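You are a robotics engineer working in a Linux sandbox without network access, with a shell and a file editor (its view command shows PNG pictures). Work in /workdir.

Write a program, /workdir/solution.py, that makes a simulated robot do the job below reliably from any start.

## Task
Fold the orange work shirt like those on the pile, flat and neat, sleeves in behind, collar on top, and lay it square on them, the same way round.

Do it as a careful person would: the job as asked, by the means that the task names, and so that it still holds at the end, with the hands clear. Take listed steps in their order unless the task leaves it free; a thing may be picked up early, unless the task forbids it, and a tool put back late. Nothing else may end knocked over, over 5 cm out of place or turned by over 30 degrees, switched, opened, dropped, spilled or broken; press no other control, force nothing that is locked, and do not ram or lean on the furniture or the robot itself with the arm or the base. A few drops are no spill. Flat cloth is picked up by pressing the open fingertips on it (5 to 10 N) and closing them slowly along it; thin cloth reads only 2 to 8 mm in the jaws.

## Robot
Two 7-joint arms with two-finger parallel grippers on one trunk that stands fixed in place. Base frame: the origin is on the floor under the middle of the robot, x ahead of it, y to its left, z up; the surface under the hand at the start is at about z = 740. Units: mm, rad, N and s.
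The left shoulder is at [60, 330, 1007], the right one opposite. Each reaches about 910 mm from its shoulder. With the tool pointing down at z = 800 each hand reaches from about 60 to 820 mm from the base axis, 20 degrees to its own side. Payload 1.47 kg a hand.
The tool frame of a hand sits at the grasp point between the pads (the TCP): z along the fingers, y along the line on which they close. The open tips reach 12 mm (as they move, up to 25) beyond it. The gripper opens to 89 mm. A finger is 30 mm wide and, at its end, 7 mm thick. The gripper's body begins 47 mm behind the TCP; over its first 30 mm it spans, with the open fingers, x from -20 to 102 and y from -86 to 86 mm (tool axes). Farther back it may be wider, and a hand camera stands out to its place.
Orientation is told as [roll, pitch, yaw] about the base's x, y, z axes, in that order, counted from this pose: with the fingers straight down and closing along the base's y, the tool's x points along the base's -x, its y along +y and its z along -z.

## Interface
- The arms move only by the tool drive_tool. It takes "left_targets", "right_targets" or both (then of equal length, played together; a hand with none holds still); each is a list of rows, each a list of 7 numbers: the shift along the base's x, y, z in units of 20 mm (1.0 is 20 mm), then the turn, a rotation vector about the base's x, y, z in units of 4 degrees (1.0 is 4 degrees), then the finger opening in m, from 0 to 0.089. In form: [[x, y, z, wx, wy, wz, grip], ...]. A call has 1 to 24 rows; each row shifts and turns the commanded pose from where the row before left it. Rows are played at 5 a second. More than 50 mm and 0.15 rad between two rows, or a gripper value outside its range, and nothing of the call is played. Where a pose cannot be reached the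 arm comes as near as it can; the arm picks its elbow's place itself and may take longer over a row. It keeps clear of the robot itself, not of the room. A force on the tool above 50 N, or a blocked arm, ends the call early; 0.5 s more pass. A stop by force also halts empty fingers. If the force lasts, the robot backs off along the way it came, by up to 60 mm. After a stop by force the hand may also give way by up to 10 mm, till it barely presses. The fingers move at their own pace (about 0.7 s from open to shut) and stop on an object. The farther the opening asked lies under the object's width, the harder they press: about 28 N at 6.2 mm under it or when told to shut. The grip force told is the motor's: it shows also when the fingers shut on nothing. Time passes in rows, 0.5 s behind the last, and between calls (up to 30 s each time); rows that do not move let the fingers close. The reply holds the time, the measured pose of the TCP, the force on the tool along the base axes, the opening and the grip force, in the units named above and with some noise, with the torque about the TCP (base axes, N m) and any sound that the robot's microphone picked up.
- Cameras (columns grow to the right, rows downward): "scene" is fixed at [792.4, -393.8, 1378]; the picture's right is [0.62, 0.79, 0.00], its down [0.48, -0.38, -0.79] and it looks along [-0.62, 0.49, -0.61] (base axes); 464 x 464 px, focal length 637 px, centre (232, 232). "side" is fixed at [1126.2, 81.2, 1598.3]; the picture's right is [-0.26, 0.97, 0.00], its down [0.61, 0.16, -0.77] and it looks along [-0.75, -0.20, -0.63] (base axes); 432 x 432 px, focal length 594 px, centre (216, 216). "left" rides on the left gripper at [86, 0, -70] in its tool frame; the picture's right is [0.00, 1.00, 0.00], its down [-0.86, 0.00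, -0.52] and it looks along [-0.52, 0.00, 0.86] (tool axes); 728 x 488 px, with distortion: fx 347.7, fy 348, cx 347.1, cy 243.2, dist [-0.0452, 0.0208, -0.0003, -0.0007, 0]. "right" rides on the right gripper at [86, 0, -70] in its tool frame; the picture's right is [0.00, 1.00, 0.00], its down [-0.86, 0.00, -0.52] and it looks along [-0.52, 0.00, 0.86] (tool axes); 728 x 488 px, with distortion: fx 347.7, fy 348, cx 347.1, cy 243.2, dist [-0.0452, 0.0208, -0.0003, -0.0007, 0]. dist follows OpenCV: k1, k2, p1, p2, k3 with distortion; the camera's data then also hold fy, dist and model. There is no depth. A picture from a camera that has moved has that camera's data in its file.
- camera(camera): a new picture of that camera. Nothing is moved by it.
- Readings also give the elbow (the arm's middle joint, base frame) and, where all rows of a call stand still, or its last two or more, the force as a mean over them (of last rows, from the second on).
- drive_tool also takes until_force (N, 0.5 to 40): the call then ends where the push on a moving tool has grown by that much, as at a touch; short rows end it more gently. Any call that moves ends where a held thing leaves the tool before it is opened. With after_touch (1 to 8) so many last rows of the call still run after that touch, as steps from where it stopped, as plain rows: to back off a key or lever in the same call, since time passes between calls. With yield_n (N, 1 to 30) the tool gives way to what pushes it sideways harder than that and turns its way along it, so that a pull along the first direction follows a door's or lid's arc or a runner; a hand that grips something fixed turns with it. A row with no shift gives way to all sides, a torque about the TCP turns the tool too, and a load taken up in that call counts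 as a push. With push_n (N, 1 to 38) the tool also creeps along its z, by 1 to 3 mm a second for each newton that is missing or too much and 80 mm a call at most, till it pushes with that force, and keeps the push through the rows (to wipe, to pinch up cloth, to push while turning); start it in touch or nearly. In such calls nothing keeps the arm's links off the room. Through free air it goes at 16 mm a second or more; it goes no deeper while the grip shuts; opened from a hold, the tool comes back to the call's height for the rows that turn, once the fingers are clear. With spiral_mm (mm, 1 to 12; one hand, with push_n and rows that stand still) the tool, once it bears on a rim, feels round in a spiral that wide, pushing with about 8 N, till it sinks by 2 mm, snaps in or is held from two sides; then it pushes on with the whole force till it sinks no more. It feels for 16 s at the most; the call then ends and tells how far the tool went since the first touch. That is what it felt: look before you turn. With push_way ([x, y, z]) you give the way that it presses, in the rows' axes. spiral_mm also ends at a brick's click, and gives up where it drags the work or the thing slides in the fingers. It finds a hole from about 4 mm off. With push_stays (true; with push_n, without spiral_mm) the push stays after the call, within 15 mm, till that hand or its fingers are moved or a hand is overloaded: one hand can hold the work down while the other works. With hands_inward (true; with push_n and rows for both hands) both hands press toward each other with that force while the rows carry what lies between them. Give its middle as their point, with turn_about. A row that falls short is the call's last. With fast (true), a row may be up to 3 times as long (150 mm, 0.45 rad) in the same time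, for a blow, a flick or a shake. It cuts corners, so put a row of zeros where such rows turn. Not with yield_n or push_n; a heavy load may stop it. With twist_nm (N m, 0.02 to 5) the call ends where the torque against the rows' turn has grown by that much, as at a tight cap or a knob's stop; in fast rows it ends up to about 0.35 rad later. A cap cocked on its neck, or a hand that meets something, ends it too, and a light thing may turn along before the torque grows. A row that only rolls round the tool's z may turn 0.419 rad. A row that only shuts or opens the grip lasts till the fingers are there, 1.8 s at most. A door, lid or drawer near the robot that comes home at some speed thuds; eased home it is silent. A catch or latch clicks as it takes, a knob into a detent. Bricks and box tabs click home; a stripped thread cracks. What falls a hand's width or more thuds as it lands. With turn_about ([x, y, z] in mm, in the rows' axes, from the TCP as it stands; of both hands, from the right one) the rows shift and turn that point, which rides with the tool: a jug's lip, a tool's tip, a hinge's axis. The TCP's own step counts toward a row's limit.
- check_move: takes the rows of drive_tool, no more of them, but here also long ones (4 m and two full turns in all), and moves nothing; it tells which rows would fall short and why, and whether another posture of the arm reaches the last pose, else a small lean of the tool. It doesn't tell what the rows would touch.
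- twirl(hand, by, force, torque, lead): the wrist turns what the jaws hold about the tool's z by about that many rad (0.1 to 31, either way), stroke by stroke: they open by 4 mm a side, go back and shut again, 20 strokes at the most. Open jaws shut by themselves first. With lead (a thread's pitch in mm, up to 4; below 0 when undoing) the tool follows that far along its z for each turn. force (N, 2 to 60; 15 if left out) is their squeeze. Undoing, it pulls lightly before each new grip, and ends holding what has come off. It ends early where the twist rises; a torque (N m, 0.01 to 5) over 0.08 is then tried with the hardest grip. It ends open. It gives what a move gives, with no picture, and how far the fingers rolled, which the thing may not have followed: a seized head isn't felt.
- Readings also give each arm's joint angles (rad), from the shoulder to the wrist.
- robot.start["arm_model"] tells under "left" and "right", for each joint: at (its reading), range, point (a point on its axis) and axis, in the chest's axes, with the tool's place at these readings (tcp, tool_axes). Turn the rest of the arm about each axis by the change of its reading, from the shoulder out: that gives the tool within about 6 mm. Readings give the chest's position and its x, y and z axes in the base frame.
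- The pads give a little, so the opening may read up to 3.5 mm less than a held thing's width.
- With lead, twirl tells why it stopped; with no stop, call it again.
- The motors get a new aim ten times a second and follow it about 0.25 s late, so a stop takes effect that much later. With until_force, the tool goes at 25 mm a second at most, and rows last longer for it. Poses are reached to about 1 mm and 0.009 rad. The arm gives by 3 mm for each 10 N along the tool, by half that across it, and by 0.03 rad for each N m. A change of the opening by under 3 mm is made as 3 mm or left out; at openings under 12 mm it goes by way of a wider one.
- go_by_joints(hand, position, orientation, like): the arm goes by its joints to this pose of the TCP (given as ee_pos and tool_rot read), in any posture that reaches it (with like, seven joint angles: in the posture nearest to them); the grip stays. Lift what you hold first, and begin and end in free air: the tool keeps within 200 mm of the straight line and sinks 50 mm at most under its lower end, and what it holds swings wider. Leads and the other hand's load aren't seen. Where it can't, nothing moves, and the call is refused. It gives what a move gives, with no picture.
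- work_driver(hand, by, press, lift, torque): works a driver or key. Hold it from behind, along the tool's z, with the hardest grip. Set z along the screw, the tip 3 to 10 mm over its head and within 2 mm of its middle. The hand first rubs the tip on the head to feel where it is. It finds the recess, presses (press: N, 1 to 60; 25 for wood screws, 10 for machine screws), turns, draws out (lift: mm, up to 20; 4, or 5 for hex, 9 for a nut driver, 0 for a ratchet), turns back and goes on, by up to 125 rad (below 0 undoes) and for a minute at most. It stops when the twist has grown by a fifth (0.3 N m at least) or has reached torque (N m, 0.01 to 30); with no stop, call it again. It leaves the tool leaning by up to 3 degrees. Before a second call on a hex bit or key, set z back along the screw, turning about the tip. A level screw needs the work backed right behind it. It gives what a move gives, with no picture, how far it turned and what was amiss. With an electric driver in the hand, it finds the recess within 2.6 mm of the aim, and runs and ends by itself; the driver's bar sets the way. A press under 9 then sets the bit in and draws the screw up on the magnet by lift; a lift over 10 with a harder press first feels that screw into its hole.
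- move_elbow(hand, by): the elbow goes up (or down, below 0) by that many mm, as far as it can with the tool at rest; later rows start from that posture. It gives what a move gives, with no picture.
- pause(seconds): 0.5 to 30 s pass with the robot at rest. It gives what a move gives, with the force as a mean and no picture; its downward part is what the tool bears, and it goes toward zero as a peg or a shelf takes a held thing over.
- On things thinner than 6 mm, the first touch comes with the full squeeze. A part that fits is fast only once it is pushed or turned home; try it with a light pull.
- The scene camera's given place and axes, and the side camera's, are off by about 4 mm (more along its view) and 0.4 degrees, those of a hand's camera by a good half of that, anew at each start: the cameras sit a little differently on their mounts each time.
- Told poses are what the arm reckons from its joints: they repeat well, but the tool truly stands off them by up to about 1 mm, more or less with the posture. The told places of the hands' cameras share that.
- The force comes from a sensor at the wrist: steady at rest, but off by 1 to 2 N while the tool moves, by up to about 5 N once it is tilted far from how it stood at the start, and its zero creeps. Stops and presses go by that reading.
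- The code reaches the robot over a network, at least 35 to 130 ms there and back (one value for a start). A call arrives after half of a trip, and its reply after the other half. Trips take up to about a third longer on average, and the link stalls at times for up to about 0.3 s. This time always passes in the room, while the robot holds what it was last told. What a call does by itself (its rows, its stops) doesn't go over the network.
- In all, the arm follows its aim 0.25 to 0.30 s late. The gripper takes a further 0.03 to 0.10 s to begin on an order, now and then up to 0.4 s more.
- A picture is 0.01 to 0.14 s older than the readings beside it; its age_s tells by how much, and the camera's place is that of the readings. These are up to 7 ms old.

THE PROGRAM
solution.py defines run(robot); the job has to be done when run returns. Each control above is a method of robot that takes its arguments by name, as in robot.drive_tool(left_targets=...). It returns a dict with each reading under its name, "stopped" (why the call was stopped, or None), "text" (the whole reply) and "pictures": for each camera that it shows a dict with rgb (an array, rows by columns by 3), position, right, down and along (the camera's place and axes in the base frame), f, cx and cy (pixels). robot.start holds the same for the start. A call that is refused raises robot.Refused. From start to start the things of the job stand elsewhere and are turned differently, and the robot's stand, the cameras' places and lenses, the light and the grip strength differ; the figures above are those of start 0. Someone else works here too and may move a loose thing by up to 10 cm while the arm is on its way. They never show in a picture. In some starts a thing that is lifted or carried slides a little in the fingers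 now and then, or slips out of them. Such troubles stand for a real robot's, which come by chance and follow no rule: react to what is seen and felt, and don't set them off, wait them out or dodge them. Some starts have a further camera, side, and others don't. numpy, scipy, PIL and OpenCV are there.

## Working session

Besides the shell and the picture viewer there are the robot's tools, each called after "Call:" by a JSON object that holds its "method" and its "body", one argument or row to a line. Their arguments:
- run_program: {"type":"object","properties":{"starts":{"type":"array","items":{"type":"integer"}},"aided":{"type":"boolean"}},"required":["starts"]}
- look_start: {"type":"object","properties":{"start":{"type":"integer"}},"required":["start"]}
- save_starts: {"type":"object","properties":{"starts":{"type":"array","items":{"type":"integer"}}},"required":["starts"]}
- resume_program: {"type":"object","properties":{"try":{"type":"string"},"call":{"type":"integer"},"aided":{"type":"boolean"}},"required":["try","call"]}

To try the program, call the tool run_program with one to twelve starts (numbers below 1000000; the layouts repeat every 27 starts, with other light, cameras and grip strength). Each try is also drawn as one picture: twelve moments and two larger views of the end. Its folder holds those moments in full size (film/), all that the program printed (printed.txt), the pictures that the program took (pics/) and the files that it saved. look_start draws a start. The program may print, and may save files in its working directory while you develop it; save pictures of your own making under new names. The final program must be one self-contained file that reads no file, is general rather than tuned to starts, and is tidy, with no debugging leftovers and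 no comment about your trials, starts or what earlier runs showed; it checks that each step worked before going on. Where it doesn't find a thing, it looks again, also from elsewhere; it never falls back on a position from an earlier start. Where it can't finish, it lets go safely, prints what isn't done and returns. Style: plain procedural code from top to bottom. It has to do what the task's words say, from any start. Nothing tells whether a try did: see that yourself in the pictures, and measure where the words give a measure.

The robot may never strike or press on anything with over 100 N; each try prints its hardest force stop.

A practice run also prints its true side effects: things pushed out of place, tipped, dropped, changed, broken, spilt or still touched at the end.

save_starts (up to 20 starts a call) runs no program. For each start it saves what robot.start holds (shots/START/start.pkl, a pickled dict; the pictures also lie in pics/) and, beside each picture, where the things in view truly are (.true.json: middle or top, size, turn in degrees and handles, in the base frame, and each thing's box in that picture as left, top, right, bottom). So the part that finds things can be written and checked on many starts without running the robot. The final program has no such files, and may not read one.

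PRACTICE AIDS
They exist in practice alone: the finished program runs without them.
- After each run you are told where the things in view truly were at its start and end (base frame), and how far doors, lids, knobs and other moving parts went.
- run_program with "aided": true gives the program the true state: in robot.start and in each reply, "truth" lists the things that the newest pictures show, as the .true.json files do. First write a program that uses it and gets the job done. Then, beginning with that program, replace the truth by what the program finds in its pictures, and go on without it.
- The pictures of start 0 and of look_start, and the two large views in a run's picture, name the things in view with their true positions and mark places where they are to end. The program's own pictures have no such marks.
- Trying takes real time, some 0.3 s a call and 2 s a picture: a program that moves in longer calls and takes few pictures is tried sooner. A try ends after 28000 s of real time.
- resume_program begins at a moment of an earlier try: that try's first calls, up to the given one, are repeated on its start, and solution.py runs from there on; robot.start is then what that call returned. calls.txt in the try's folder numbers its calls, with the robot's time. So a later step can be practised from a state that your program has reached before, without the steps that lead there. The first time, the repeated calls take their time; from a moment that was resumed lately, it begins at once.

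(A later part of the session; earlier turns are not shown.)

View /tmp/s.png

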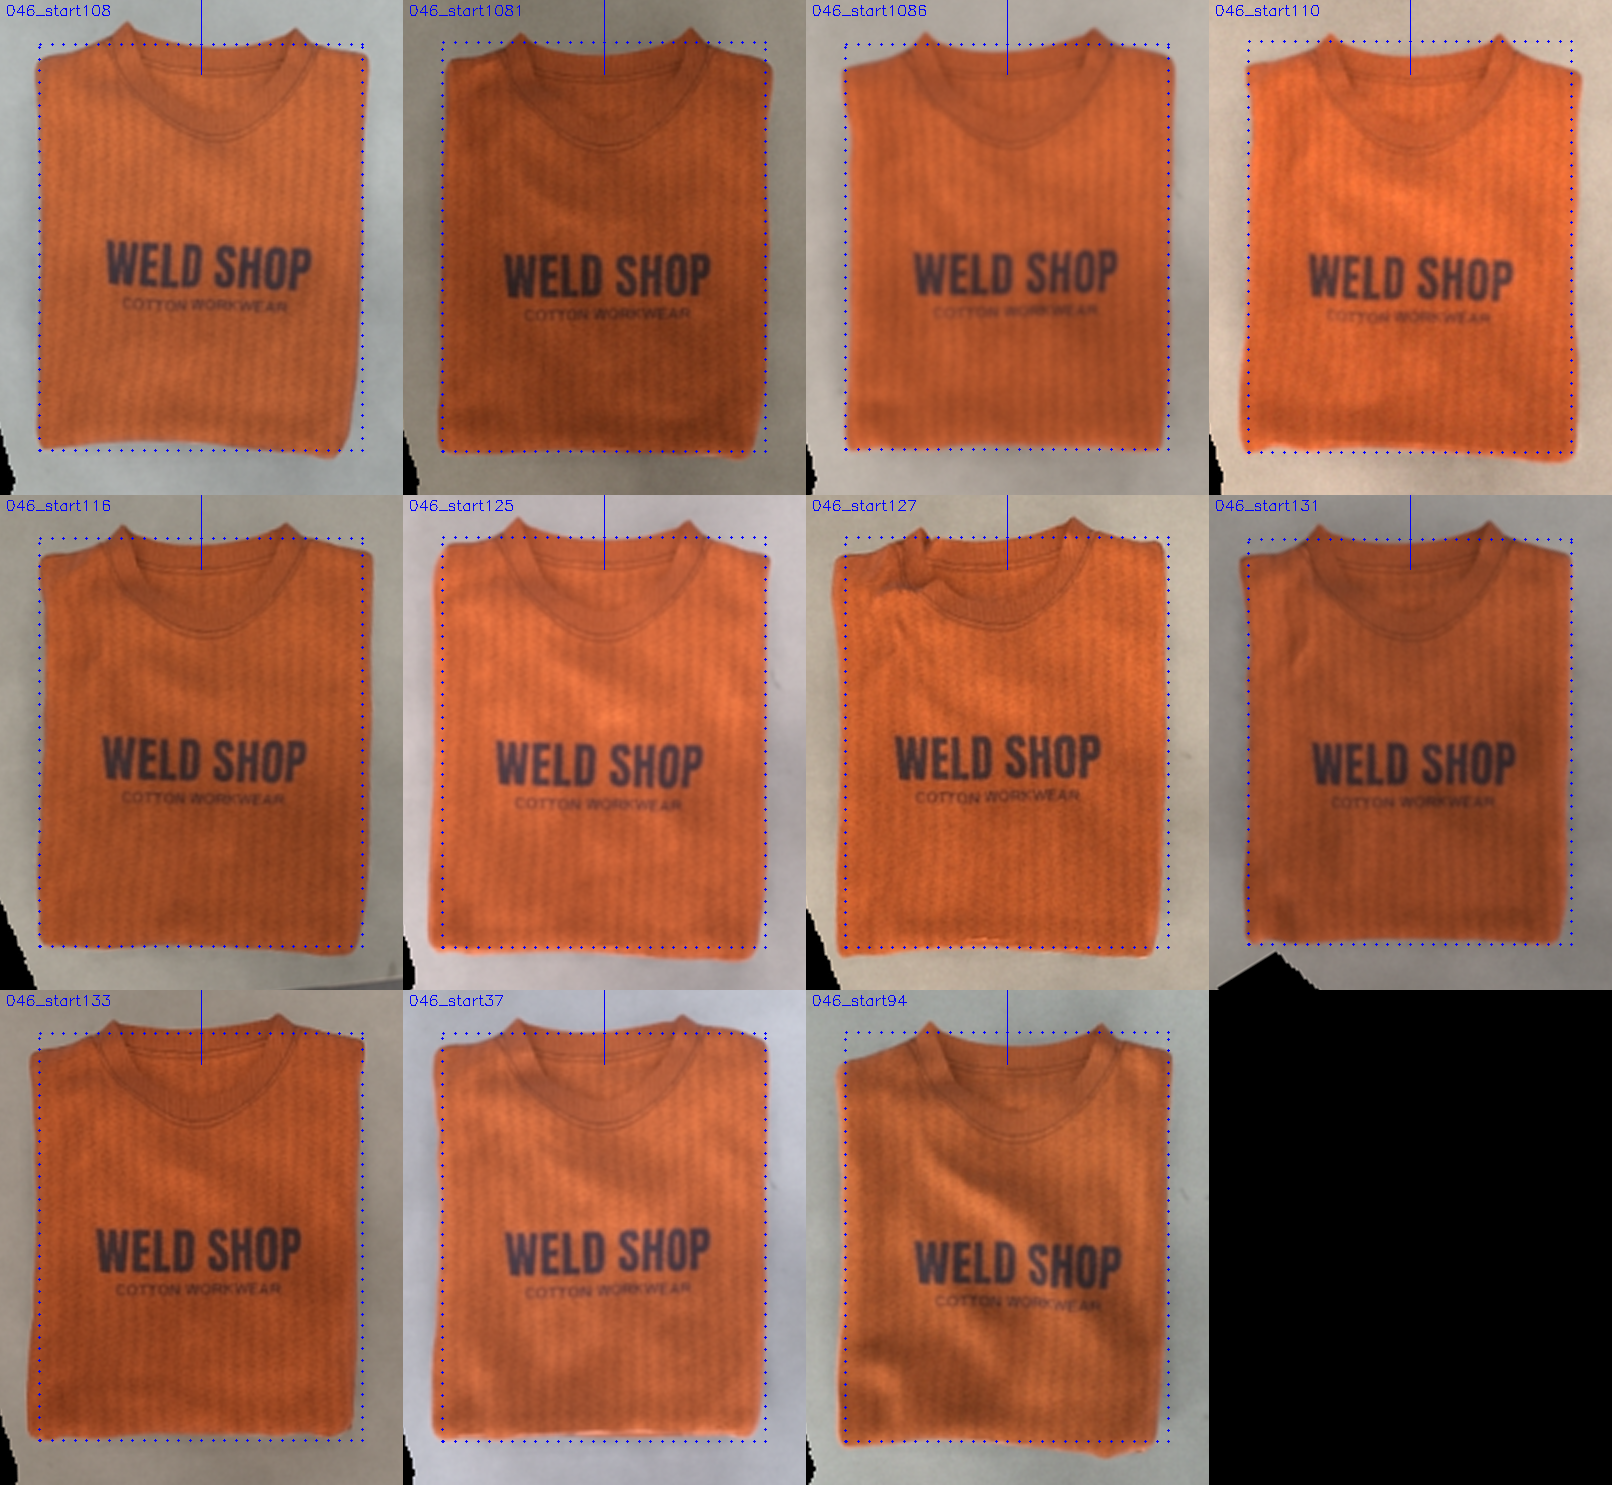

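```bash
cd /workdir && wc -l dev/main.py && cat dev/main.py
```

```text
634 dev/main.py
"""Folds the orange work shirt and lays it on the pile of folded ones.

1. The shirt is lifted by its shoulders and laid down in an S, so that its lower half lies behind the upper one.
2. The pile is slid to where both hands reach over it.
3. The shirt is lifted by one side's fold line and laid on the pile in an S, so that both sleeves go behind.
4. The pile is slid back to its place.

Lengths are in mm, angles in degrees, both in the base frame.
"""
import cv2
import numpy as np
from scipy import ndimage, signal
from scipy.spatial.transform import Rotation as Rot

HANDS = ("left", "right")
SHOULDER = {"left": np.array([60.0, 330.0, 1007.0]), "right": np.array([60.0, -330.0, 1007.0])}
TIP = 25.0              # shut fingertips beyond the TCP
OPEN = 0.089
TABLE = 740.0
PILE_TOP = 791.0
PILE_HALF_WIDTH = 143.0
SHIRT_LENGTH = 660.0    # collar half and hem half together, as seen from above
COLLAR_WIDTH = 148.0
TWO_LAYERS, FOUR_LAYERS = 1.5, 5.3      # the least that they read in the jaws

CELL = 2.0              # the view from above is a grid of such cells
GRID = np.stack(np.meshgrid(np.arange(1100, 0, -CELL), np.arange(900, -1100, -CELL), indexing="ij"), -1).astype(np.float32)

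state = {}


class Unfinished(Exception):
    pass


# ---------------------------------------------------------------- geometry

def unit(v):
    return np.asarray(v, float) / np.linalg.norm(v)


def heading(angle):
    return np.array([np.cos(np.radians(angle)), np.sin(np.radians(angle))])


def angle_of(v):
    return np.degrees(np.arctan2(v[1], v[0]))


def left_of(v):
    return np.array([-v[1], v[0]])


def at(xy, z):
    return np.array([xy[0], xy[1], z], float)


def tool(yaw, lean=0.0, toward=0.0):
    """The hand camera on the side of the heading yaw, the fingers leaning to the heading toward."""
    return Rot.from_rotvec(np.radians(lean) * at(heading(toward - 90), 0)) * Rot.from_euler("z", 180 + yaw, degrees=True)


def fingers(turn):
    return turn.apply([0, 0, -1])


def reaches(hand, tip, way):
    """Whether the wrist gets there, from its offsets behind the TCP and the length of the arm."""
    wrist = tip - (TIP + 249) * way - SHOULDER[hand]
    return np.hypot(np.linalg.norm(wrist - (wrist @ way) * way) - 76, wrist @ way) < 629


def holding(hand, tip, yaw, lean=0.0, toward=0.0):
    """The pose with the wanted lean, or leaning as much farther from the shoulder as the reach asks."""
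    turn = tool(yaw, lean, toward)
    axis = unit(np.cross(fingers(turn), tip - SHOULDER[hand]))
    for more in np.radians(np.arange(91)):
        leaning = Rot.from_rotvec(more * axis) * turn
        if reaches(hand, tip, fingers(leaning)):
            break
    return tip, leaning


def leans(hand, tip, yaw):
    """The leans that reach the place with both fingertips at one height."""
    return [lean for lean in range(-20, 56) if reaches(hand, tip, fingers(tool(yaw, lean, yaw)))]


def level(hand, tip, yaw, lean=0.0):
    possible = leans(hand, tip, yaw)
    if not possible:
        raise Unfinished("a place is out of the %s hand's reach" % hand)
    return tool(yaw, min(possible, key=lambda other: abs(other - lean)), yaw)


# ---------------------------------------------------------------- moving

def command(name, **arguments):
    """A call that is refused or broken off leaves the robot somewhere on its way, so the robot is read anew."""
    try:
        state["reply"] = getattr(state["robot"], name)(**arguments)
    except state["robot"].Refused:
        state["reply"] = state["robot"].pause(seconds=0.5)


def pose(hand):
    """The place of the fingertips and the turn of the tool."""
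    turn = Rot.from_euler("xyz", state["reply"][hand + "_tool_rot"])
    return np.array(state["reply"][hand + "_ee_pos"]) + TIP * fingers(turn), turn


def place(hand):
    return pose(hand)[0]


def width(hand):
    return state["reply"][hand + "_width"]


def lacking(least):
    """The hands that have less cloth between their fingers than they should."""
    return [hand for hand in HANDS if width(hand) < least[hand]]


def carrying():
    return all(state["grip"][hand] == 0 and width(hand) > TWO_LAYERS and place(hand)[2] > PILE_TOP + 100 for hand in HANDS)


def rows_along(hand, path):
    tip, turn = pose(hand)
    tcp, rows = tip - TIP * fingers(turn), []
    for next_tip, next_turn, grip in path:
        shift, spin = next_tip - TIP * fingers(next_turn) - tcp, (next_turn * turn.inv()).as_rotvec()
        shift *= min(1, 49 / max(np.linalg.norm(shift), 1))
        spin *= min(1, 0.147 / max(np.linalg.norm(spin), 0.01))
        rows.append([float(v) for v in (*shift / 20, *np.degrees(spin) / 4, grip)])
        tcp, turn = tcp + shift, Rot.from_rotvec(spin) * turn
    return rows


def play(paths, **options):
    """Plays a list of (fingertips, turn, grip) for each hand, and tells whether the hands got through it.

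    Where an arm falls behind, or carried cloth tugs, the rest is played in short pieces.
    """
    count, first, setbacks = len(next(iter(paths.values()))), 0, 0
    while first < count and setbacks < 4:
        last = min(first + (4 if setbacks else 12), count)
        targets = {hand + "_targets": rows_along(hand, path[first:last]) for hand, path in paths.items()}
        command("drive_tool", **targets, **options)
        state["grip"].update({hand: path[last - 1][2] for hand, path in paths.items()})
        if state["reply"]["stopped"] and not carrying():
            return False
        off = [max(np.linalg.norm(place(hand) - path[k][0]) for hand, path in paths.items()) for k in range(first, last)]
        if off[-1] > 12 and not options:
            setbacks, last = setbacks + 1, first + int(np.argmin(off)) + 1
        first = last
    return first == count and off[-1] < 40


def travel(*legs, rest=0, **options):
    """A leg gives (fingertips, turn, grip) for some hands, None to keep one, and may give a row's "step"."""
    hands = [hand for hand in HANDS if any(hand in leg for leg in legs)]
    now = {hand: (*pose(hand), state["grip"][hand]) for hand in hands}
    paths = {hand: [] for hand in hands}
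    for leg in legs:
        goal = {hand: [old if new is None else new for old, new in zip(now[hand], (*leg.get(hand, ()), None, None, None))]
                for hand in hands}
        spins = {hand: (goal[hand][1] * now[hand][1].inv()).as_rotvec() for hand in hands}
        count = int(np.ceil(max(max(np.linalg.norm(goal[hand][0] - now[hand][0]) / leg.get("step", 44),
                                    np.linalg.norm(spins[hand]) / 0.13, 1) for hand in hands)))
        for hand in hands:
            (tip, turn, _), (end, _, grip) = now[hand], goal[hand]
            paths[hand] += [(tip + (end - tip) * k / count, Rot.from_rotvec(spins[hand] * k / count) * turn, grip)
                            for k in range(1, count + 1)]
        now = goal
    return play({hand: path + path[-1:] * rest for hand, path in paths.items()}, **options)


def move(*legs, rest=0):
    if not travel(*legs, rest=rest):
        raise Unfinished("a move failed: " + (state["reply"]["stopped"] or "an arm fell short"))


def get_ready():
    """Raises both hands, their cameras ahead and looking straight down."""
    waiting = {"left": [450, 250, 1300], "right": [450, -250, 1300]}
    for hand in HANDS * 2:
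        if hand in waiting:
            command("go_by_joints", hand=hand, position=waiting[hand], orientation=tool(0, 31).as_euler("xyz").tolist(),
                    like=[0.29, -0.49, 0, 1.73, -0.15, 1.38, 0.28])
            if np.linalg.norm(place(hand) - waiting[hand]) < TIP + 15:
                del waiting[hand]
    if waiting:
        raise Unfinished("the hands could not be raised")


# ---------------------------------------------------------------- handling cloth

def press(hands, grips, force):
    play({hand: [(*pose(hand), grip) for grip in grips] for hand in hands}, push_n=force, push_way=[0, 0, -1])


def pinch(hands, opening, force):
    """Presses the open fingertips on the cloth below them and closes them slowly."""
    travel({hand: (at(place(hand), TABLE + 18), None, opening) for hand in hands} | {"step": 25})
    press(hands, [opening] * 4 + list(np.arange(opening - 0.007, 0.011, -0.007)), force)
    press(hands, [0.0] * 2, force)


def unpinch(hands, opening):
    """Opens the fingers along the cloth, which smooths it again, and lifts them off."""
    press(hands, [*np.arange(0.014, opening, 0.007), opening, opening], 3)
    move({hand: (at(place(hand), TABLE + 25),) for hand in hands})


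def span():
    return np.linalg.norm(place("left") - place("right"))


def tension():
    return (np.array(state["reply"]["right_force"]) - state["reply"]["left_force"]) @ unit(place("left") - place("right")) / 2


def stretch(force, most):
    """Draws the hands apart till the cloth between them pulls with about that force."""
    limit = span() + most
    while span() < limit - 4 and tension() < force - 0.6:
        more = min(np.clip((force - tension()) / 0.15, 6, 26), limit - span()) / 2 * unit(place("left") - place("right"))
        move({"left": (place("left") + more,), "right": (place("right") - more,)}, rest=1)


def let_go():
    travel({hand: (None, None, 0.032) for hand in HANDS}, {hand: (place(hand) + [0, 0, 110],) for hand in HANDS})


# ---------------------------------------------------------------- seeing

def project(camera, points):
    d = points - np.asarray(camera["position"])
    depth = d @ np.asarray(camera["along"])
    a, b = (d @ np.asarray(camera[axis]) / np.maximum(depth, 1.0) for axis in ("right", "down"))
    r2 = a * a + b * b
    k1, k2, p1, p2, k3 = camera.get("dist", np.zeros(5))
    gain = 1 + r2 * (k1 + r2 * (k2 + r2 * k3))
    u = camera["f"] * (a * gain + 2 * p1 * a * b + p2 * (r2 + 2 * a * a)) + camera["cx"]
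    v = camera.get("fy", camera["f"]) * (b * gain + p1 * (r2 + 2 * b * b) + 2 * p2 * a * b) + camera["cy"]
    hidden = (depth < 1) | (r2 > 2.2)
    return np.where(hidden, -9, u).astype(np.float32), np.where(hidden, -9, v).astype(np.float32)


def clear_of_fingers(camera):
    clear = np.ones(camera["rgb"].shape[:2], np.uint8)
    for finger in ([(178, 296), (216, 296), (236, 366), (200, 488), (10, 488), (60, 428), (104, 412)],
                   [(524, 296), (488, 296), (468, 366), (506, 488), (700, 488), (646, 428), (600, 412)]):
        cv2.fillPoly(clear, [np.array(finger)], 0)
    return clear


def top_view(hands, z):
    """New pictures of these hands' cameras, drawn on the grid at height z, and the cells that they show."""
    rgb = np.zeros((*GRID.shape[:2], 3), np.uint8)
    best = np.full(GRID.shape[:2], np.inf, np.float32)
    for hand in hands:
        camera = state["robot"].camera(camera=hand)["pictures"][hand]
        u, v = project(camera, np.dstack([GRID, np.full(GRID.shape[:2], z, np.float32)]))
        slant = np.linalg.norm(GRID - camera["position"][:2], axis=-1) / (camera["position"][2] - z)
        take = (cv2.remap(clear_of_fingers(camera), u, v, cv2.INTER_NEAREST) > 0) & (slant < best)
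        rgb[take] = cv2.remap(camera["rgb"], u, v, cv2.INTER_LINEAR, borderMode=cv2.BORDER_REPLICATE)[take]
        best[take] = slant[take]
    return rgb, np.isfinite(best)


def orange(rgb):
    r, g, b = np.moveaxis(rgb.astype(np.float32), -1, 0)
    strength = (r - b) / np.maximum(r, 1)
    likely = (strength > 0.4) & (r - g > 0.22 * r) & (r > 45)
    return likely & (strength > 0.66 * np.median(strength[likely])) if likely.any() else likely


def patches(rgb):
    labels, count = ndimage.label(ndimage.binary_opening(ndimage.binary_fill_holes(orange(rgb))))
    sizes = np.bincount(labels.ravel()) * CELL ** 2
    return [labels == k for k in range(1, count + 1) if sizes[k] > 30000]


def middle(mask):
    return GRID[mask].mean(0).astype(float)


def outline(mask):
    contour = max(cv2.findContours(mask.astype(np.uint8), cv2.RETR_EXTERNAL, cv2.CHAIN_APPROX_NONE)[0], key=len)
    return GRID[contour[:, 0, 1], contour[:, 0, 0]].astype(float)


def extreme(points, way, band=3.0):
    reach = points @ unit(way)
    return points[reach > reach.max() - band].mean(0)


def look_from(spots, z):
    """Holds each hand's camera straight over its spot, 480 mm above the table."""
    move({hand: holding(hand, at(np.asarray(xy) - [40, 0], TABLE + 460), 0, 31) + (OPEN,) for hand, xy in spots.items()})
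    return top_view(spots, z)


def mismatch(mask, spots, z, radius, slack):
    """The area around the hands' spots in which new pictures differ from the mask by more than the slack."""
    rgb, seen = top_view(spots, z)
    cloth = orange(rgb)
    inside, outside = (ndimage.distance_transform_edt(side) * CELL for side in (mask, ~mask))
    near = np.any([np.linalg.norm(GRID - xy, axis=-1) < radius for xy in spots.values()], axis=0)
    wrong = seen & near & np.where(cloth, outside > slack, (inside > 10) & (inside < 45))
    return ndimage.binary_opening(wrong).sum() * CELL ** 2


def find_both():
    """The masks of the loose shirt and of the pile, which lies to its right."""
    for spots in ({"left": (520, 200), "right": (520, -260)}, {"left": (600, 80), "right": (600, -420)},
                  {"left": (430, 330), "right": (480, -520)}):
        found = sorted(patches(look_from(spots, TABLE + 5)[0]), key=lambda mask: -middle(mask)[1])
        if len(found) >= 2:
            return found[0], found[-1]
    raise Unfinished("the shirt and the pile were not both found")


def find_pile():
    """The middle, turn, length and mask of the pile, seen from straight above."""
    for shift in ((0, 0), (-60, -90), (-60, 90)):
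        spot = state["pile"] + shift
        found = patches(look_from({"right": spot}, state["top"])[0])
        if not found:
            continue
        mask = min(found, key=lambda other: np.linalg.norm(middle(other) - state["pile"]))
        edge = outline(mask)
        turn = (cv2.minAreaRect(edge.astype(np.float32))[2] + 45) % 90 - 45
        axes = np.array([heading(turn), heading(turn + 90)])
        low, high = (edge @ axes.T).min(0), (edge @ axes.T).max(0)
        state["pile"] = (low + high) / 2 @ axes
        if np.linalg.norm(state["pile"] - spot) < 130:
            return state["pile"] - state["overhang"], turn, (high - low)[0], mask
    raise Unfinished("the pile was not found")


def find_shoulders(mask):
    """Grip places on the two tips of the far edge, and the heading from hem to collar."""
    edge = outline(mask)
    hull = cv2.convexHull(edge.astype(np.float32))[:, 0].astype(float)
    sides = []
    for a, b in zip(hull, np.roll(hull, -1, 0)):
        out = left_of(unit(b - a))
        out *= np.sign(out @ (a - edge.mean(0)))
        sides.append((np.linalg.norm(b - a) * (out[0] > 0.5), out))
    out = max(sides, key=lambda side: side[0])[1]
    ways = {hand: unit(out + side * 0.75 * left_of(out)) for hand, side in zip(HANDS, (1, -1))}
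    return {hand: extreme(edge, way) - 24 * way for hand, way in ways.items()}, angle_of(out)


def measure_half(mask):
    """The halved shirt, collar to the right: grip places on the fold line of its far side, its length, and what is amiss."""
    edge = outline(mask)
    corner = extreme(edge, heading(60))
    crease = edge[(edge[:, 0] < corner[0] - 30) & (edge[:, 0] > corner[0] - 380) & (edge[:, 1] > corner[1] - 70)]
    if len(crease) < 140:
        return None, 0, "it has no straight fold"
    inward = -unit([1, np.polyfit(crease[:, 0], crease[:, 1], 1)[0]])
    up = left_of(inward)
    corner = corner + (crease.mean(0) - corner) @ up * up
    local = (edge - corner) @ np.array([up, inward]).T
    sides = [local[np.abs(local[:, 1] - centre) < 62] for centre in (168, 168 + COLLAR_WIDTH)]
    far, near = (extreme(side, [1, tilt], 2) for side, tilt in zip(sides, (-0.1, 0.1)))
    if abs(near[1] - far[1] - COLLAR_WIDTH) > 25 or abs(near[0] - far[0]) > 30:
        return None, 0, "its collar does not lie flat"
    line = far[1] - 68
    shoulder = local[np.abs(local[:, 1] - line) < 3, 0].max()
    depth = min(SHIRT_LENGTH - far[0], shoulder) - 31
    # With both grips about equally far along the crease it hangs plumb, and so lands square on the pile.
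    return {"left": corner + 25 * up + (line - 12) * inward, "right": corner + depth * up + line * inward}, far[0], None


def find_half():
    """The halved shirt's mask, the grip places on it and its length."""
    fault = "it was not found"
    for spots in ({"left": (595, 295), "right": (595, 0)}, {"left": (520, 400), "right": (520, -40)}):
        found = [mask for mask in patches(look_from(spots, TABLE + 12)[0]) if middle(mask)[1] > 0]
        if found:
            mask = max(found, key=np.sum)
            grips, length, fault = measure_half(mask)
            if not fault:
                return mask, grips, length
    raise Unfinished("the shirt is not well halved: " + fault)


def pile_shift(pile):
    """How far the pile has been moved, from the part of it that shows beside the hanging shirt."""
    rgb, seen = top_view(["right"], PILE_TOP)
    votes = np.where(orange(rgb), 1.0, -1.0) * (seen & (GRID[..., 1] < -60))
    cells = int(120 / CELL)
    fits = signal.correlate(np.pad(votes, cells), pile.astype(float), mode="valid", method="fft")
    shifts = CELL * (cells - np.stack(np.indices(fits.shape), -1))
    best = shifts.reshape(-1, 2)[np.argmax(fits * CELL ** 2 - 25 * np.linalg.norm(shifts, axis=-1))]
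    return best * (np.linalg.norm(best) > 20)


def measure_folded(mask, pile_outline, turn):
    """How far the outline lies beyond the pile's at the near, right, far and left edge, and the collar off its middle."""
    axes = np.array([heading(turn), heading(turn + 90)])
    new, old = outline(mask) @ axes.T, pile_outline @ axes.T
    beyond = np.concatenate([old.min(0) - new.min(0), new.max(0) - old.max(0)])
    centre = (new[:, 1].min() + new[:, 1].max()) / 2
    points = [extreme(new[np.abs(new[:, 1] - centre - side * 70) < 45], [1, 0], 2) for side in (1, -1)]
    return beyond, (points[0][1] + points[1][1]) / 2 - centre, points[0][1] - points[1][1]


# ---------------------------------------------------------------- the steps

def abreast(centre, z, facing, gap, left=0.0, right=0.0, step=44):
    """A leg with the hands side by side; left and right tell how far their fingers lean ahead.

    The cloth hangs over the tips of fingers that lean back, so such a hand goes lower.
    """
    side = gap / 2 * heading(facing + 90)
    return {"left": holding("left", at(centre + side, z), facing, left, facing),
            "right": holding("right", at(centre - side, z + 0.42 * min(right, 0)), facing, right, facing), "step": step}


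def take_hold(mask, spots, yaw, opening, least):
    """Pinches the cloth at the two spots and lifts it a little; False, with empty hands, if that fails."""
    move({hand: (at(xy, TABLE + 100), level(hand, at(xy, TABLE), yaw), OPEN) for hand, xy in spots.items()})
    if mismatch(mask, spots, TABLE + 10, 110, 20) > 1500:
        return False
    empty, between = HANDS, (spots["left"] + spots["right"]) / 2
    for force in (7, 9, 10):
        pinch(empty, opening, force)
        empty = lacking(least)
        if not empty:
            pinched = {hand: (place(hand) + [0, 0, 4],) for hand in HANDS}
            move({hand: (place(hand) + [-20, 0, 80],) for hand in HANDS}, rest=1)
            empty = lacking(least)
            if not empty:
                return True
            move(pinched | {"step": 25})
        unpinch(empty, opening)
        move({hand: (place(hand) + at(12 * unit(between - spots[hand]), 0),) for hand in empty})
    let_go()
    return False


def take_by_shoulders():
    for _ in range(4):
        shirt, _ = find_both()
        spots, yaw = find_shoulders(shirt)
        if take_hold(shirt, spots, yaw, 0.045, dict.fromkeys(HANDS, TWO_LAYERS)):
            return yaw, outline(shirt)[:, 0].min()
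    raise Unfinished("the shirt could not be taken by its shoulders")


def check_hanging():
    if lacking(dict.fromkeys(HANDS, TWO_LAYERS)):
        raise Unfinished("the shirt slipped out of a hand")


def lay_in_half(yaw, nearest, length):
    """Lays the hanging shirt down to the left, hem first, and comes back over it with the upper half.

    The table may end right at the nearest place where the shirt lay, so a shirt from far out is laid farther out.
    """
    centre, gap = (place("left") + place("right"))[:2] / 2, span() + 40
    farther = np.clip((nearest - 300) / 95, 0, 1)
    crease, facing = np.array([533 + 54 * farther, 326]), -90 - 6 * farther

    def laying(left_of_crease, z, gap, left, right, step):
        return abreast(crease - left_of_crease * heading(facing), z, facing, gap, left, right, step)

    move(abreast(centre - [50, 0], 975, yaw - 15, gap - 20), abreast(np.array([500, 0]), 1315, -55, gap),
         laying(-415, 1372, gap, 0, 0, 44), rest=1)
    stretch(tension() + 1.8, 35)
    check_hanging()
    gap, turning = span() - 5, TABLE + length - 94
    move(laying(-340, 1272, gap, 0, -20, 40), laying(-140, 1230, gap, 0, -45, 40), laying(-5, turning + 30, gap, 0, -55, 40),
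         laying(0, turning, gap, 0, -55, 15), laying(-72, turning - 60, gap, 10, -25, 30),
         laying(180 - length, 860, gap, 55, 55, 30), rest=1)
    # Taut shoulders and leaning fingers hold the collar up, which else would catch on the hem and roll under.
    stretch(tension() + 4.2, 60)
    taut = span()
    move(laying(128 - length, 810, taut, 55, 55, 25), laying(105 - length, 775, taut, 55, 55, 25),
         laying(103 - length, 764, gap, 40, 40, 25))
    let_go()


def plan_push(centre, turn, goal, goal_turn):
    """The way of the fingers, and how far ahead of the middle of the pile's side they push."""
    way, mean = goal - centre, (turn + goal_turn) / 2
    way += 0.3 * (way @ heading(mean)) * heading(mean)      # the pile lags behind fingers that go aslant
    way[0] = np.clip(way[0], -0.45 * abs(way[1]), 0.45 * abs(way[1]))
    side = np.sign(way[1])
    slant = way @ heading(mean) / abs(way @ heading(mean + 90))
    steering = side * 180 ** 2 * np.radians(goal_turn - turn) / np.linalg.norm(way)
    outside = centre - side * (PILE_HALF_WIDTH + 60) * heading(turn + 90)
    for offset in np.arange(np.clip(steering - PILE_HALF_WIDTH * slant, -115, 115), -120, -5):
        if min(leans("right", at(outside + offset * heading(turn), TABLE), turn - side * 90), default=90) <= 15:
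            return way, offset
    raise Unfinished("the pile's side is out of reach")


def slide_pile(centre, turn, goal, goal_turn, mask=None):
    """Pushes the pile sideways with the right hand's open fingertips, unless it no longer lies where it was seen."""
    way, offset = plan_push(centre, turn, goal, goal_turn)
    side = np.sign(way[1])

    def pushing(share, gap, rise=0.0, step=30):
        angle = turn + share * (goal_turn - turn)
        out = -side * heading(angle + 90)
        touch = at(centre + share * way + offset * heading(angle) + (PILE_HALF_WIDTH + gap) * out, TABLE + 4 + rise)
        hand = level("right", touch + at(20 * out, 0), angle_of(out), -8)
        upright = -fingers(hand)[2]
        end = touch + 15 * at(upright * out, np.sqrt(max(0, 1 - upright ** 2)))
        return {"right": (end + (TIP - 13) * fingers(hand), hand, OPEN), "step": step}

    move(pushing(0, 35, 170, 44))
    if mask is not None and mismatch(mask, {"right": centre}, PILE_TOP, 235, 35) > 2500:
        return
    move(pushing(0, 35, 100, 40))
    if not travel(pushing(0, 35), until_force=8):
        move(pushing(0, 35, 170, 44))
        return
    state.setdefault("home", (centre, turn))
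    for share in np.linspace(0, 1, int(np.linalg.norm(way) / 90) + 2)[1:]:
        move(pushing(share, 0))
        state["pile"] = centre + share * way
        if np.linalg.norm(state["reply"]["right_force"]) > 6:
            move(pushing(share, 8, 2))
    move(pushing(1, 25, 5), pushing(1, 25, 170, 44))


def fetch_pile():
    """Slides the pile next to the shirt, and tells how it lies there."""
    for _ in range(6):
        centre, turn, _, mask = find_pile()
        if centre[1] > -255:
            return centre, turn, mask
        slide_pile(centre, turn, np.array([np.clip(centre[0], 510, 560), -225]), np.clip(turn, -12, -3), mask)
    raise Unfinished("the pile could not be slid within reach of both hands")


def return_pile():
    if "home" not in state:
        return
    home, home_turn = state["home"]
    for _ in range(5):
        centre, turn, _, _ = find_pile()
        if abs(centre[1] - home[1]) < 25:
            break
        slide_pile(centre, turn, home, home_turn)
    if np.linalg.norm(centre - home) > 45 or abs(turn - home_turn) > 25:
        raise Unfinished("the pile is not back in its place")


def take_by_side():
    for least in FOUR_LAYERS - np.array([0, 0.6, 0.6]):
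        half, spots, length = find_half()
        yaw = angle_of(spots["right"] - spots["left"])
        nearer = [spots["right"] - [by, 0] for by in range(0, 20, 2)]
        spots["right"] = next((xy for xy in nearer if leans("right", at(xy, TABLE), yaw)), spots["right"])
        if take_hold(half, spots, yaw, 0.068, {"left": TWO_LAYERS, "right": least}):
            return yaw, length
    raise Unfinished("the halved shirt could not be taken by its side")


def lay_on_pile(yaw, length, centre, turn, pile):
    """Lays the hanging shirt on the pile to the right, sleeve first, and comes back over it; tells where that was."""
    between, gap = (place("left") + place("right"))[:2] / 2, span() + 3
    ahead, across = heading(turn - 1.5), heading(turn + 88.5)

    def lifted(xy, z, angle):
        return {hand: holding(hand, at(xy + side * gap / 2 * heading(angle), z), angle) for hand, side in zip(HANDS, (-1, 1))}

    def over_pile(left, z, forward, lean, step):
        near = centre + (25 - length / 2 - 0.2 * turn + forward) * ahead + (left - 2) * across
        return {"left": holding("left", at(near, z), turn, lean, turn - 90),
                "right": holding("right", at(near + gap * ahead, z), turn), "step": step}

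    move(lifted(between - [110, 12], 1105, yaw + 20), lifted(np.array([520, 110]), 1270, turn - 30),
         over_pile(270, 1292, 15, 10, 44), rest=1)
    # With its elbow over the shoulder the left arm would have to swing round quickly on the way.
    command("move_elbow", hand="left", by=-40)
    stretch(2.2, 10)
    check_hanging()
    gap, shift = span() - 2, pile_shift(pile)
    centre = centre + shift
    move(*(over_pile(*leg) for leg in (
        (167, 1237, 20, 25, 44), (27, 1148, 19, 40, 44), (-63, 1078, 16, 52, 40), (-153, 1042, 13, 60, 33),
        (-212, 1055, 10, 66, 22), (-153, 1072, 7, 60, 30), (-78, 1018, 4, 50, 32), (77, 840, 1, 25, 35), (120, 815, 1, 15, 22))))
    let_go()
    move({"left": holding("left", np.array([450.0, 300.0, 1200.0]), 0, 31)})
    return shift


def fold_onto_pile():
    state["pile"] = middle(find_both()[1]) + [0, 25]
    length = find_pile()[2]
    lay_in_half(*take_by_shoulders(), length)
    find_half()
    centre, turn, pile = fetch_pile()
    shift = lay_on_pile(*take_by_side(), centre, turn, pile)
    state["pile"], state["top"] = centre + shift, PILE_TOP + 18
    seen, _, _, folded = find_pile()
    state["overhang"] = np.clip(seen - centre - shift, -15, 15)
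    beyond, collar_off, collar_width = measure_folded(folded, outline(pile) + shift, turn)
    if beyond.max() > 25 or abs(collar_off) > 25 or abs(collar_width - COLLAR_WIDTH) > 30:
        raise Unfinished("the shirt lies on the pile, but not neatly")


def release():
    """Lays down what the hands still hold, and raises them."""
    def to_height(z):
        return {hand: holding(hand, at(place(hand), z(place(hand)[2])), angle_of(pose(hand)[1].apply([-1, 0, 0])))
                for hand in HANDS} | {"step": 30}

    if 0 in state["grip"].values():
        travel(to_height(lambda now: min(now, PILE_TOP + 50)))
        let_go()
    travel(to_height(lambda now: max(now, TABLE + 250)))


def run(robot):
    state.update(robot=robot, reply=robot.start, grip=dict.fromkeys(HANDS, OPEN), top=PILE_TOP, overhang=0)
    for step in (fold_onto_pile, return_pile):
        try:
            get_ready()
            step()
        except (Unfinished, robot.Refused) as reason:
            print("Not done:", reason)
            release()
```

```bash
cd /workdir && cat dev/wrap.py && cat runs/046_start120/log.txt | tail -40
```

```text
# ---- development wrapper
import time as _time
_T0 = _time.time()


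class _Log:
    def __init__(self, robot):
        self.r, self.start, self.Refused, self.n = robot, robot.start, robot.Refused, 0

    def __getattr__(self, name):
        def call(**kw):
            r = getattr(self.r, name)(**kw)
            self.n += 1
            if name != "camera":
                rows = len(kw.get("left_targets") or kw.get("right_targets") or [])
                print("#%d %s%d t=%.1f/%.0f" % (self.n, name[0], rows, r["time_s"], _time.time() - _T0),
                      *["%s%s F%s w%.1f J%s" % (h[0], np.round(r[h + "_ee_pos"]).astype(int).tolist(), r[h + "_force"], r[h + "_width"], ",".join("%.1f" % j for j in r[h + "_joint angles"])) for h in HANDS
                        if name != "drive_tool" or h + "_targets" in kw], ("STOP " + r["stopped"][:90]) if r["stopped"] else "")
            else:
                for t in r.get("truth") or []:
                    key = (t["name"], str(t["centre"]))
                    if key not in state.setdefault("told", set()):
                        state["told"].add(key)
                        if "own_corners" in t:
                            print("   truth own", np.array(t["own_corners"]).astype(int).tolist(), "neck", t.get("neck"), "top", t["top_z"], "corners", np.array(t["corners"]).astype(int).tolist())
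                        elif t["centre"][2] > 780:
                            print("   truth pile", t["centre"], t["yaw"] + 90)
            return r
        return call


def _short(v):
    if isinstance(v, np.ndarray):
        return "mask" if v.ndim > 1 else v.round().astype(int).tolist()
        return {k: _short(x) for k, x in v.items()}
    if isinstance(v, (tuple, list)):
        return [_short(x) for x in v]
    return round(float(v), 1) if isinstance(v, (float, np.floating)) else v


def _traced(name):
    f = globals()[name]
    def g(*a, **k):
        out = f(*a, **k)
        print("  ", name, "->", _short(out))
        return out
    globals()[name] = g


for _n in ("find_pile", "find_shoulders", "measure_half", "mismatch", "measure_folded", "pile_shift"):
    if _n in globals():
        _traced(_n)
_top_view, _run = top_view, run


def top_view(hands, z):
    out = _top_view(hands, z)
    state["views"] = state.get("views", 0) + 1
    cv2.imwrite("top_%02d.png" % state["views"], out[0][..., ::-1])
    print("   view", state["views"], z)
    return out


def _resume(robot):
    s = robot.start
    state.update(robot=_Log(robot), reply=s, grip={h: 0.0 if s[h + "_grip_force"] > 5 else min(OPEN, round(s[h + "_width"]) / 1000) for h in HANDS}, top=PILE_TOP, overhang=0)


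def run(robot):
    import io, contextlib
    out = io.StringIO()
    try:
        with contextlib.redirect_stdout(out):
            _run(_Log(robot))
    finally:
        open("log.txt", "w").write(out.getvalue())
        print("".join(l for l in out.getvalue().splitlines(True) if "STOP" in l or "measure_" in l or "pile_shift" in l or l[0] not in "# "), end="")
#1 g0 t=4.0/4 l[450, 250, 1300] F[0.0, 0.1, -0.3] w88.7 J0.3,-0.5,0.0,1.7,-0.2,1.4,0.3 r[431, -167, 1049] F[0.0, -0.2, 0.2] w88.7 J1.5,-0.4,-0.9,2.1,-0.3,1.4,-2.4 
#2 g0 t=7.8/7 l[450, 250, 1300] F[0.0, 0.1, -0.1] w88.7 J0.3,-0.5,-0.0,1.7,-0.2,1.4,0.3 r[450, -250, 1300] F[-0.1, -0.5, 0.6] w88.7 J0.3,-0.5,-0.0,1.7,-0.2,1.4,0.3 
#3 d3 t=9.0/9 l[467, 199, 1222] F[-0.4, 0.0, -0.2] w88.7 J0.3,-0.5,0.1,2.0,-0.2,1.2,0.4 r[467, -260, 1221] F[-0.3, -0.5, 0.9] w88.7 J0.3,-0.6,-0.0,2.0,-0.2,1.1,0.3 
   truth own [[560, 335, 742], [448, -98, 745], [620, -110, 741], [646, 274, 741]] neck [677.0, 38.0, 742.0] top 806.0 corners [[757, 233, 743], [488, 304, 786], [414, -85, 770], [749, -142, 743]]
   view 1 745.0
#6 d5 t=10.9/14 r[549, -443, 1222] F[0.1, -0.5, 0.6] w88.7 J0.3,-0.3,-0.4,1.8,-0.0,1.1,-0.2 
   truth pile [601.0, -459.0, 789.0] 1.0
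   view 2 791.0
   find_pile -> [[602, -452], 0.0, 352.0, 'mask']
#8 d5 t=12.7/18 l[467, 200, 1221] F[-0.1, 0.2, -0.2] w88.7 J0.3,-0.5,0.1,2.0,-0.2,1.2,0.4 r[466, -261, 1220] F[0.0, -0.8, 0.4] w88.7 J0.3,-0.6,-0.0,2.0,-0.1,1.1,0.3 
   view 3 745.0
   find_shoulders -> [{'left': [733, 223], 'right': [746, -106]}, 2.5]
#11 d11 t=16.7/25 l[734, 223, 868] F[0.2, 0.2, -0.1] w88.7 J0.2,0.9,-0.0,1.0,0.0,1.2,0.2 r[745, -107, 867] F[-0.1, -0.2, 0.1] w88.7 J0.3,1.0,0.0,0.8,-0.1,1.3,0.3 
   view 4 750.0
   mismatch -> 0.0
#14 d4 t=19.3/51 l[733, 223, 781] F[0.2, 0.3, 0.3] w44.9 J0.2,1.0,-0.0,1.1,0.0,1.0,0.2 r[746, -106, 781] F[-0.1, 0.0, 0.2] w44.9 J0.3,1.1,0.0,0.9,-0.1,1.1,0.3 
#15 d8 t=22.8/110 l[735, 224, 769] F[-0.5, 1.3, 7.3] w17.3 J0.2,1.0,-0.0,1.1,0.0,1.0,0.2 r[747, -105, 768] F[-0.4, 0.5, 6.7] w16.7 J0.3,1.1,0.0,0.9,-0.1,1.1,0.3 
#16 d2 t=28.6/234 l[735, 224, 769] F[0.3, 1.1, 6.9] w3.7 J0.2,1.0,-0.0,1.1,0.0,1.0,0.2 r[747, -105, 767] F[-0.9, 0.5, 6.7] w6.1 J0.3,1.1,0.0,0.9,-0.1,1.1,0.3 
#17 d3 t=29.9/267 l[713, 223, 843] F[0.0, -0.1, -0.1] w3.7 J0.2,0.8,-0.0,1.3,0.0,1.1,0.2 r[724, -106, 841] F[0.1, -0.1, 0.0] w3.7 J0.3,0.9,0.0,1.1,-0.1,1.1,0.3 
#18 d12 t=33.8/355 l[662, 154, 1214] F[-0.2, -0.1, -0.7] w3.7 J0.2,0.3,0.1,1.1,-0.1,1.3,-0.4 r[451, -110, 1215] F[-0.3, -0.3, -0.3] w3.7 J0.4,-0.0,0.1,1.4,0.0,1.7,1.2 
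#19 d12 t=37.7/419 l[707, -93, 1378] F[-0.8, 0.3, -1.2] w3.7 J0.4,0.5,0.3,0.9,-0.3,0.4,-1.0 r[352, -74, 1396] F[0.1, -0.7, -0.7] w3.7 J0.5,-0.1,0.2,0.9,0.0,1.9,2.4 
#20 d2 t=38.7/432 l[713, -94, 1378] F[-1.6, 0.5, -1.2] w3.7 J0.4,0.6,0.3,0.8,-0.3,0.5,-1.0 r[346, -73, 1396] F[0.6, -0.8, -0.2] w3.7 J0.5,-0.1,0.2,0.9,0.0,1.9,2.4 
#21 d2 t=39.7/445 l[717, -94, 1379] F[-2.5, 0.3, -1.2] w3.7 J0.4,0.6,0.3,0.8,-0.3,0.5,-1.0 r[343, -73, 1395] F[1.6, -0.7, -0.4] w3.7 J0.5,-0.1,0.2,1.0,0.0,1.9,2.4 
#22 d12 t=43.5/504 l[754, 206, 1194] F[-0.6, 0.1, -0.9] w3.1 J-0.0,0.5,0.3,1.0,-0.1,1.1,-1.4 r[383, 227, 1170] F[0.1, -0.6, -0.6] w3.7 J0.6,0.1,0.4,1.7,0.6,0.7,2.3 
#23 d12 t=47.4/562 l[768, 254, 975] F[-0.3, 0.3, -0.3] w3.1 J-0.1,0.8,0.3,0.9,-0.1,1.3,-1.5 r[388, 277, 957] F[0.0, -0.4, 0.0] w3.7 J1.0,0.4,0.1,1.7,0.3,0.6,2.4 
#24 d10 t=51.4/624 l[760, 155, 874] F[0.2, 0.7, -0.1] w3.1 J-0.4,1.3,1.0,1.0,0.1,1.1,-1.7 r[372, 186, 882] F[0.7, -0.1, -0.2] w3.7 J1.3,0.9,-0.2,1.0,-0.3,1.7,2.7 
#25 d2 t=52.8/642 l[772, 153, 874] F[-2.0, 0.7, -0.2] w3.1 J-0.4,1.4,1.2,0.8,-0.2,1.2,-1.6 r[361, 187, 882] F[2.3, -0.5, -0.2] w3.7 J1.3,0.9,-0.2,1.0,-0.3,1.6,2.7 
#26 d2 t=53.9/658 l[772, 153, 872] F[-2.0, 0.4, -0.1] w3.1 J-0.4,1.4,1.2,0.8,-0.3,1.2,-1.6 r[361, 188, 881] F[2.2, -0.3, -0.3] w3.7 J1.3,0.9,-0.2,1.0,-0.3,1.6,2.7 STOP stopped in row 2 (left hand): the arm was blocked (arm near the other arm); the commanded 
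Not done: a move failed: stopped in row 2 (left hand): the arm was blocked (arm near the other arm); the commanded pose is now the measured one
#27 d8 t=56.1/683 l[768, 135, 865] F[-1.8, 0.1, -0.6] w3.1 J-0.1,1.1,0.8,0.9,-0.7,1.2,-1.1 r[366, 176, 866] F[1.8, -0.1, 0.0] w3.7 J1.1,0.5,-0.1,1.7,0.0,1.0,2.6 
#28 d4 t=57.9/697 l[769, 134, 948] F[0.0, -0.3, -0.1] w32.3 J0.1,1.1,0.7,0.6,-0.7,1.4,-1.2 r[366, 176, 977] F[0.0, 0.0, 0.1] w31.6 J1.1,0.4,-0.1,1.5,0.0,1.3,2.6 
#29 d3 t=59.2/701 l[765, 135, 1014] F[0.3, -0.4, -0.2] w32.3 J-0.1,0.9,0.9,0.9,-0.7,1.3,-1.1 r[366, 176, 1015] F[-0.2, -0.1, 0.1] w31.6 J1.1,0.4,-0.1,1.4,0.0,1.4,2.6 
#30 g0 t=61.7/703 l[450, 250, 1300] F[-0.1, -0.3, -0.5] w32.3 J0.3,-0.5,0.0,1.7,-0.1,1.4,0.3 r[366, 176, 1014] F[0.0, -0.1, 0.1] w31.6 J1.1,0.4,-0.1,1.4,0.0,1.4,2.6 
#31 g0 t=65.1/706 l[450, 250, 1300] F[-0.4, 0.1, -0.3] w32.3 J0.3,-0.5,0.0,1.7,-0.1,1.4,0.3 r[449, -250, 1301] F[-0.1, -0.6, 0.5] w31.6 J0.3,-0.5,0.0,1.7,-0.1,1.4,0.3 
```

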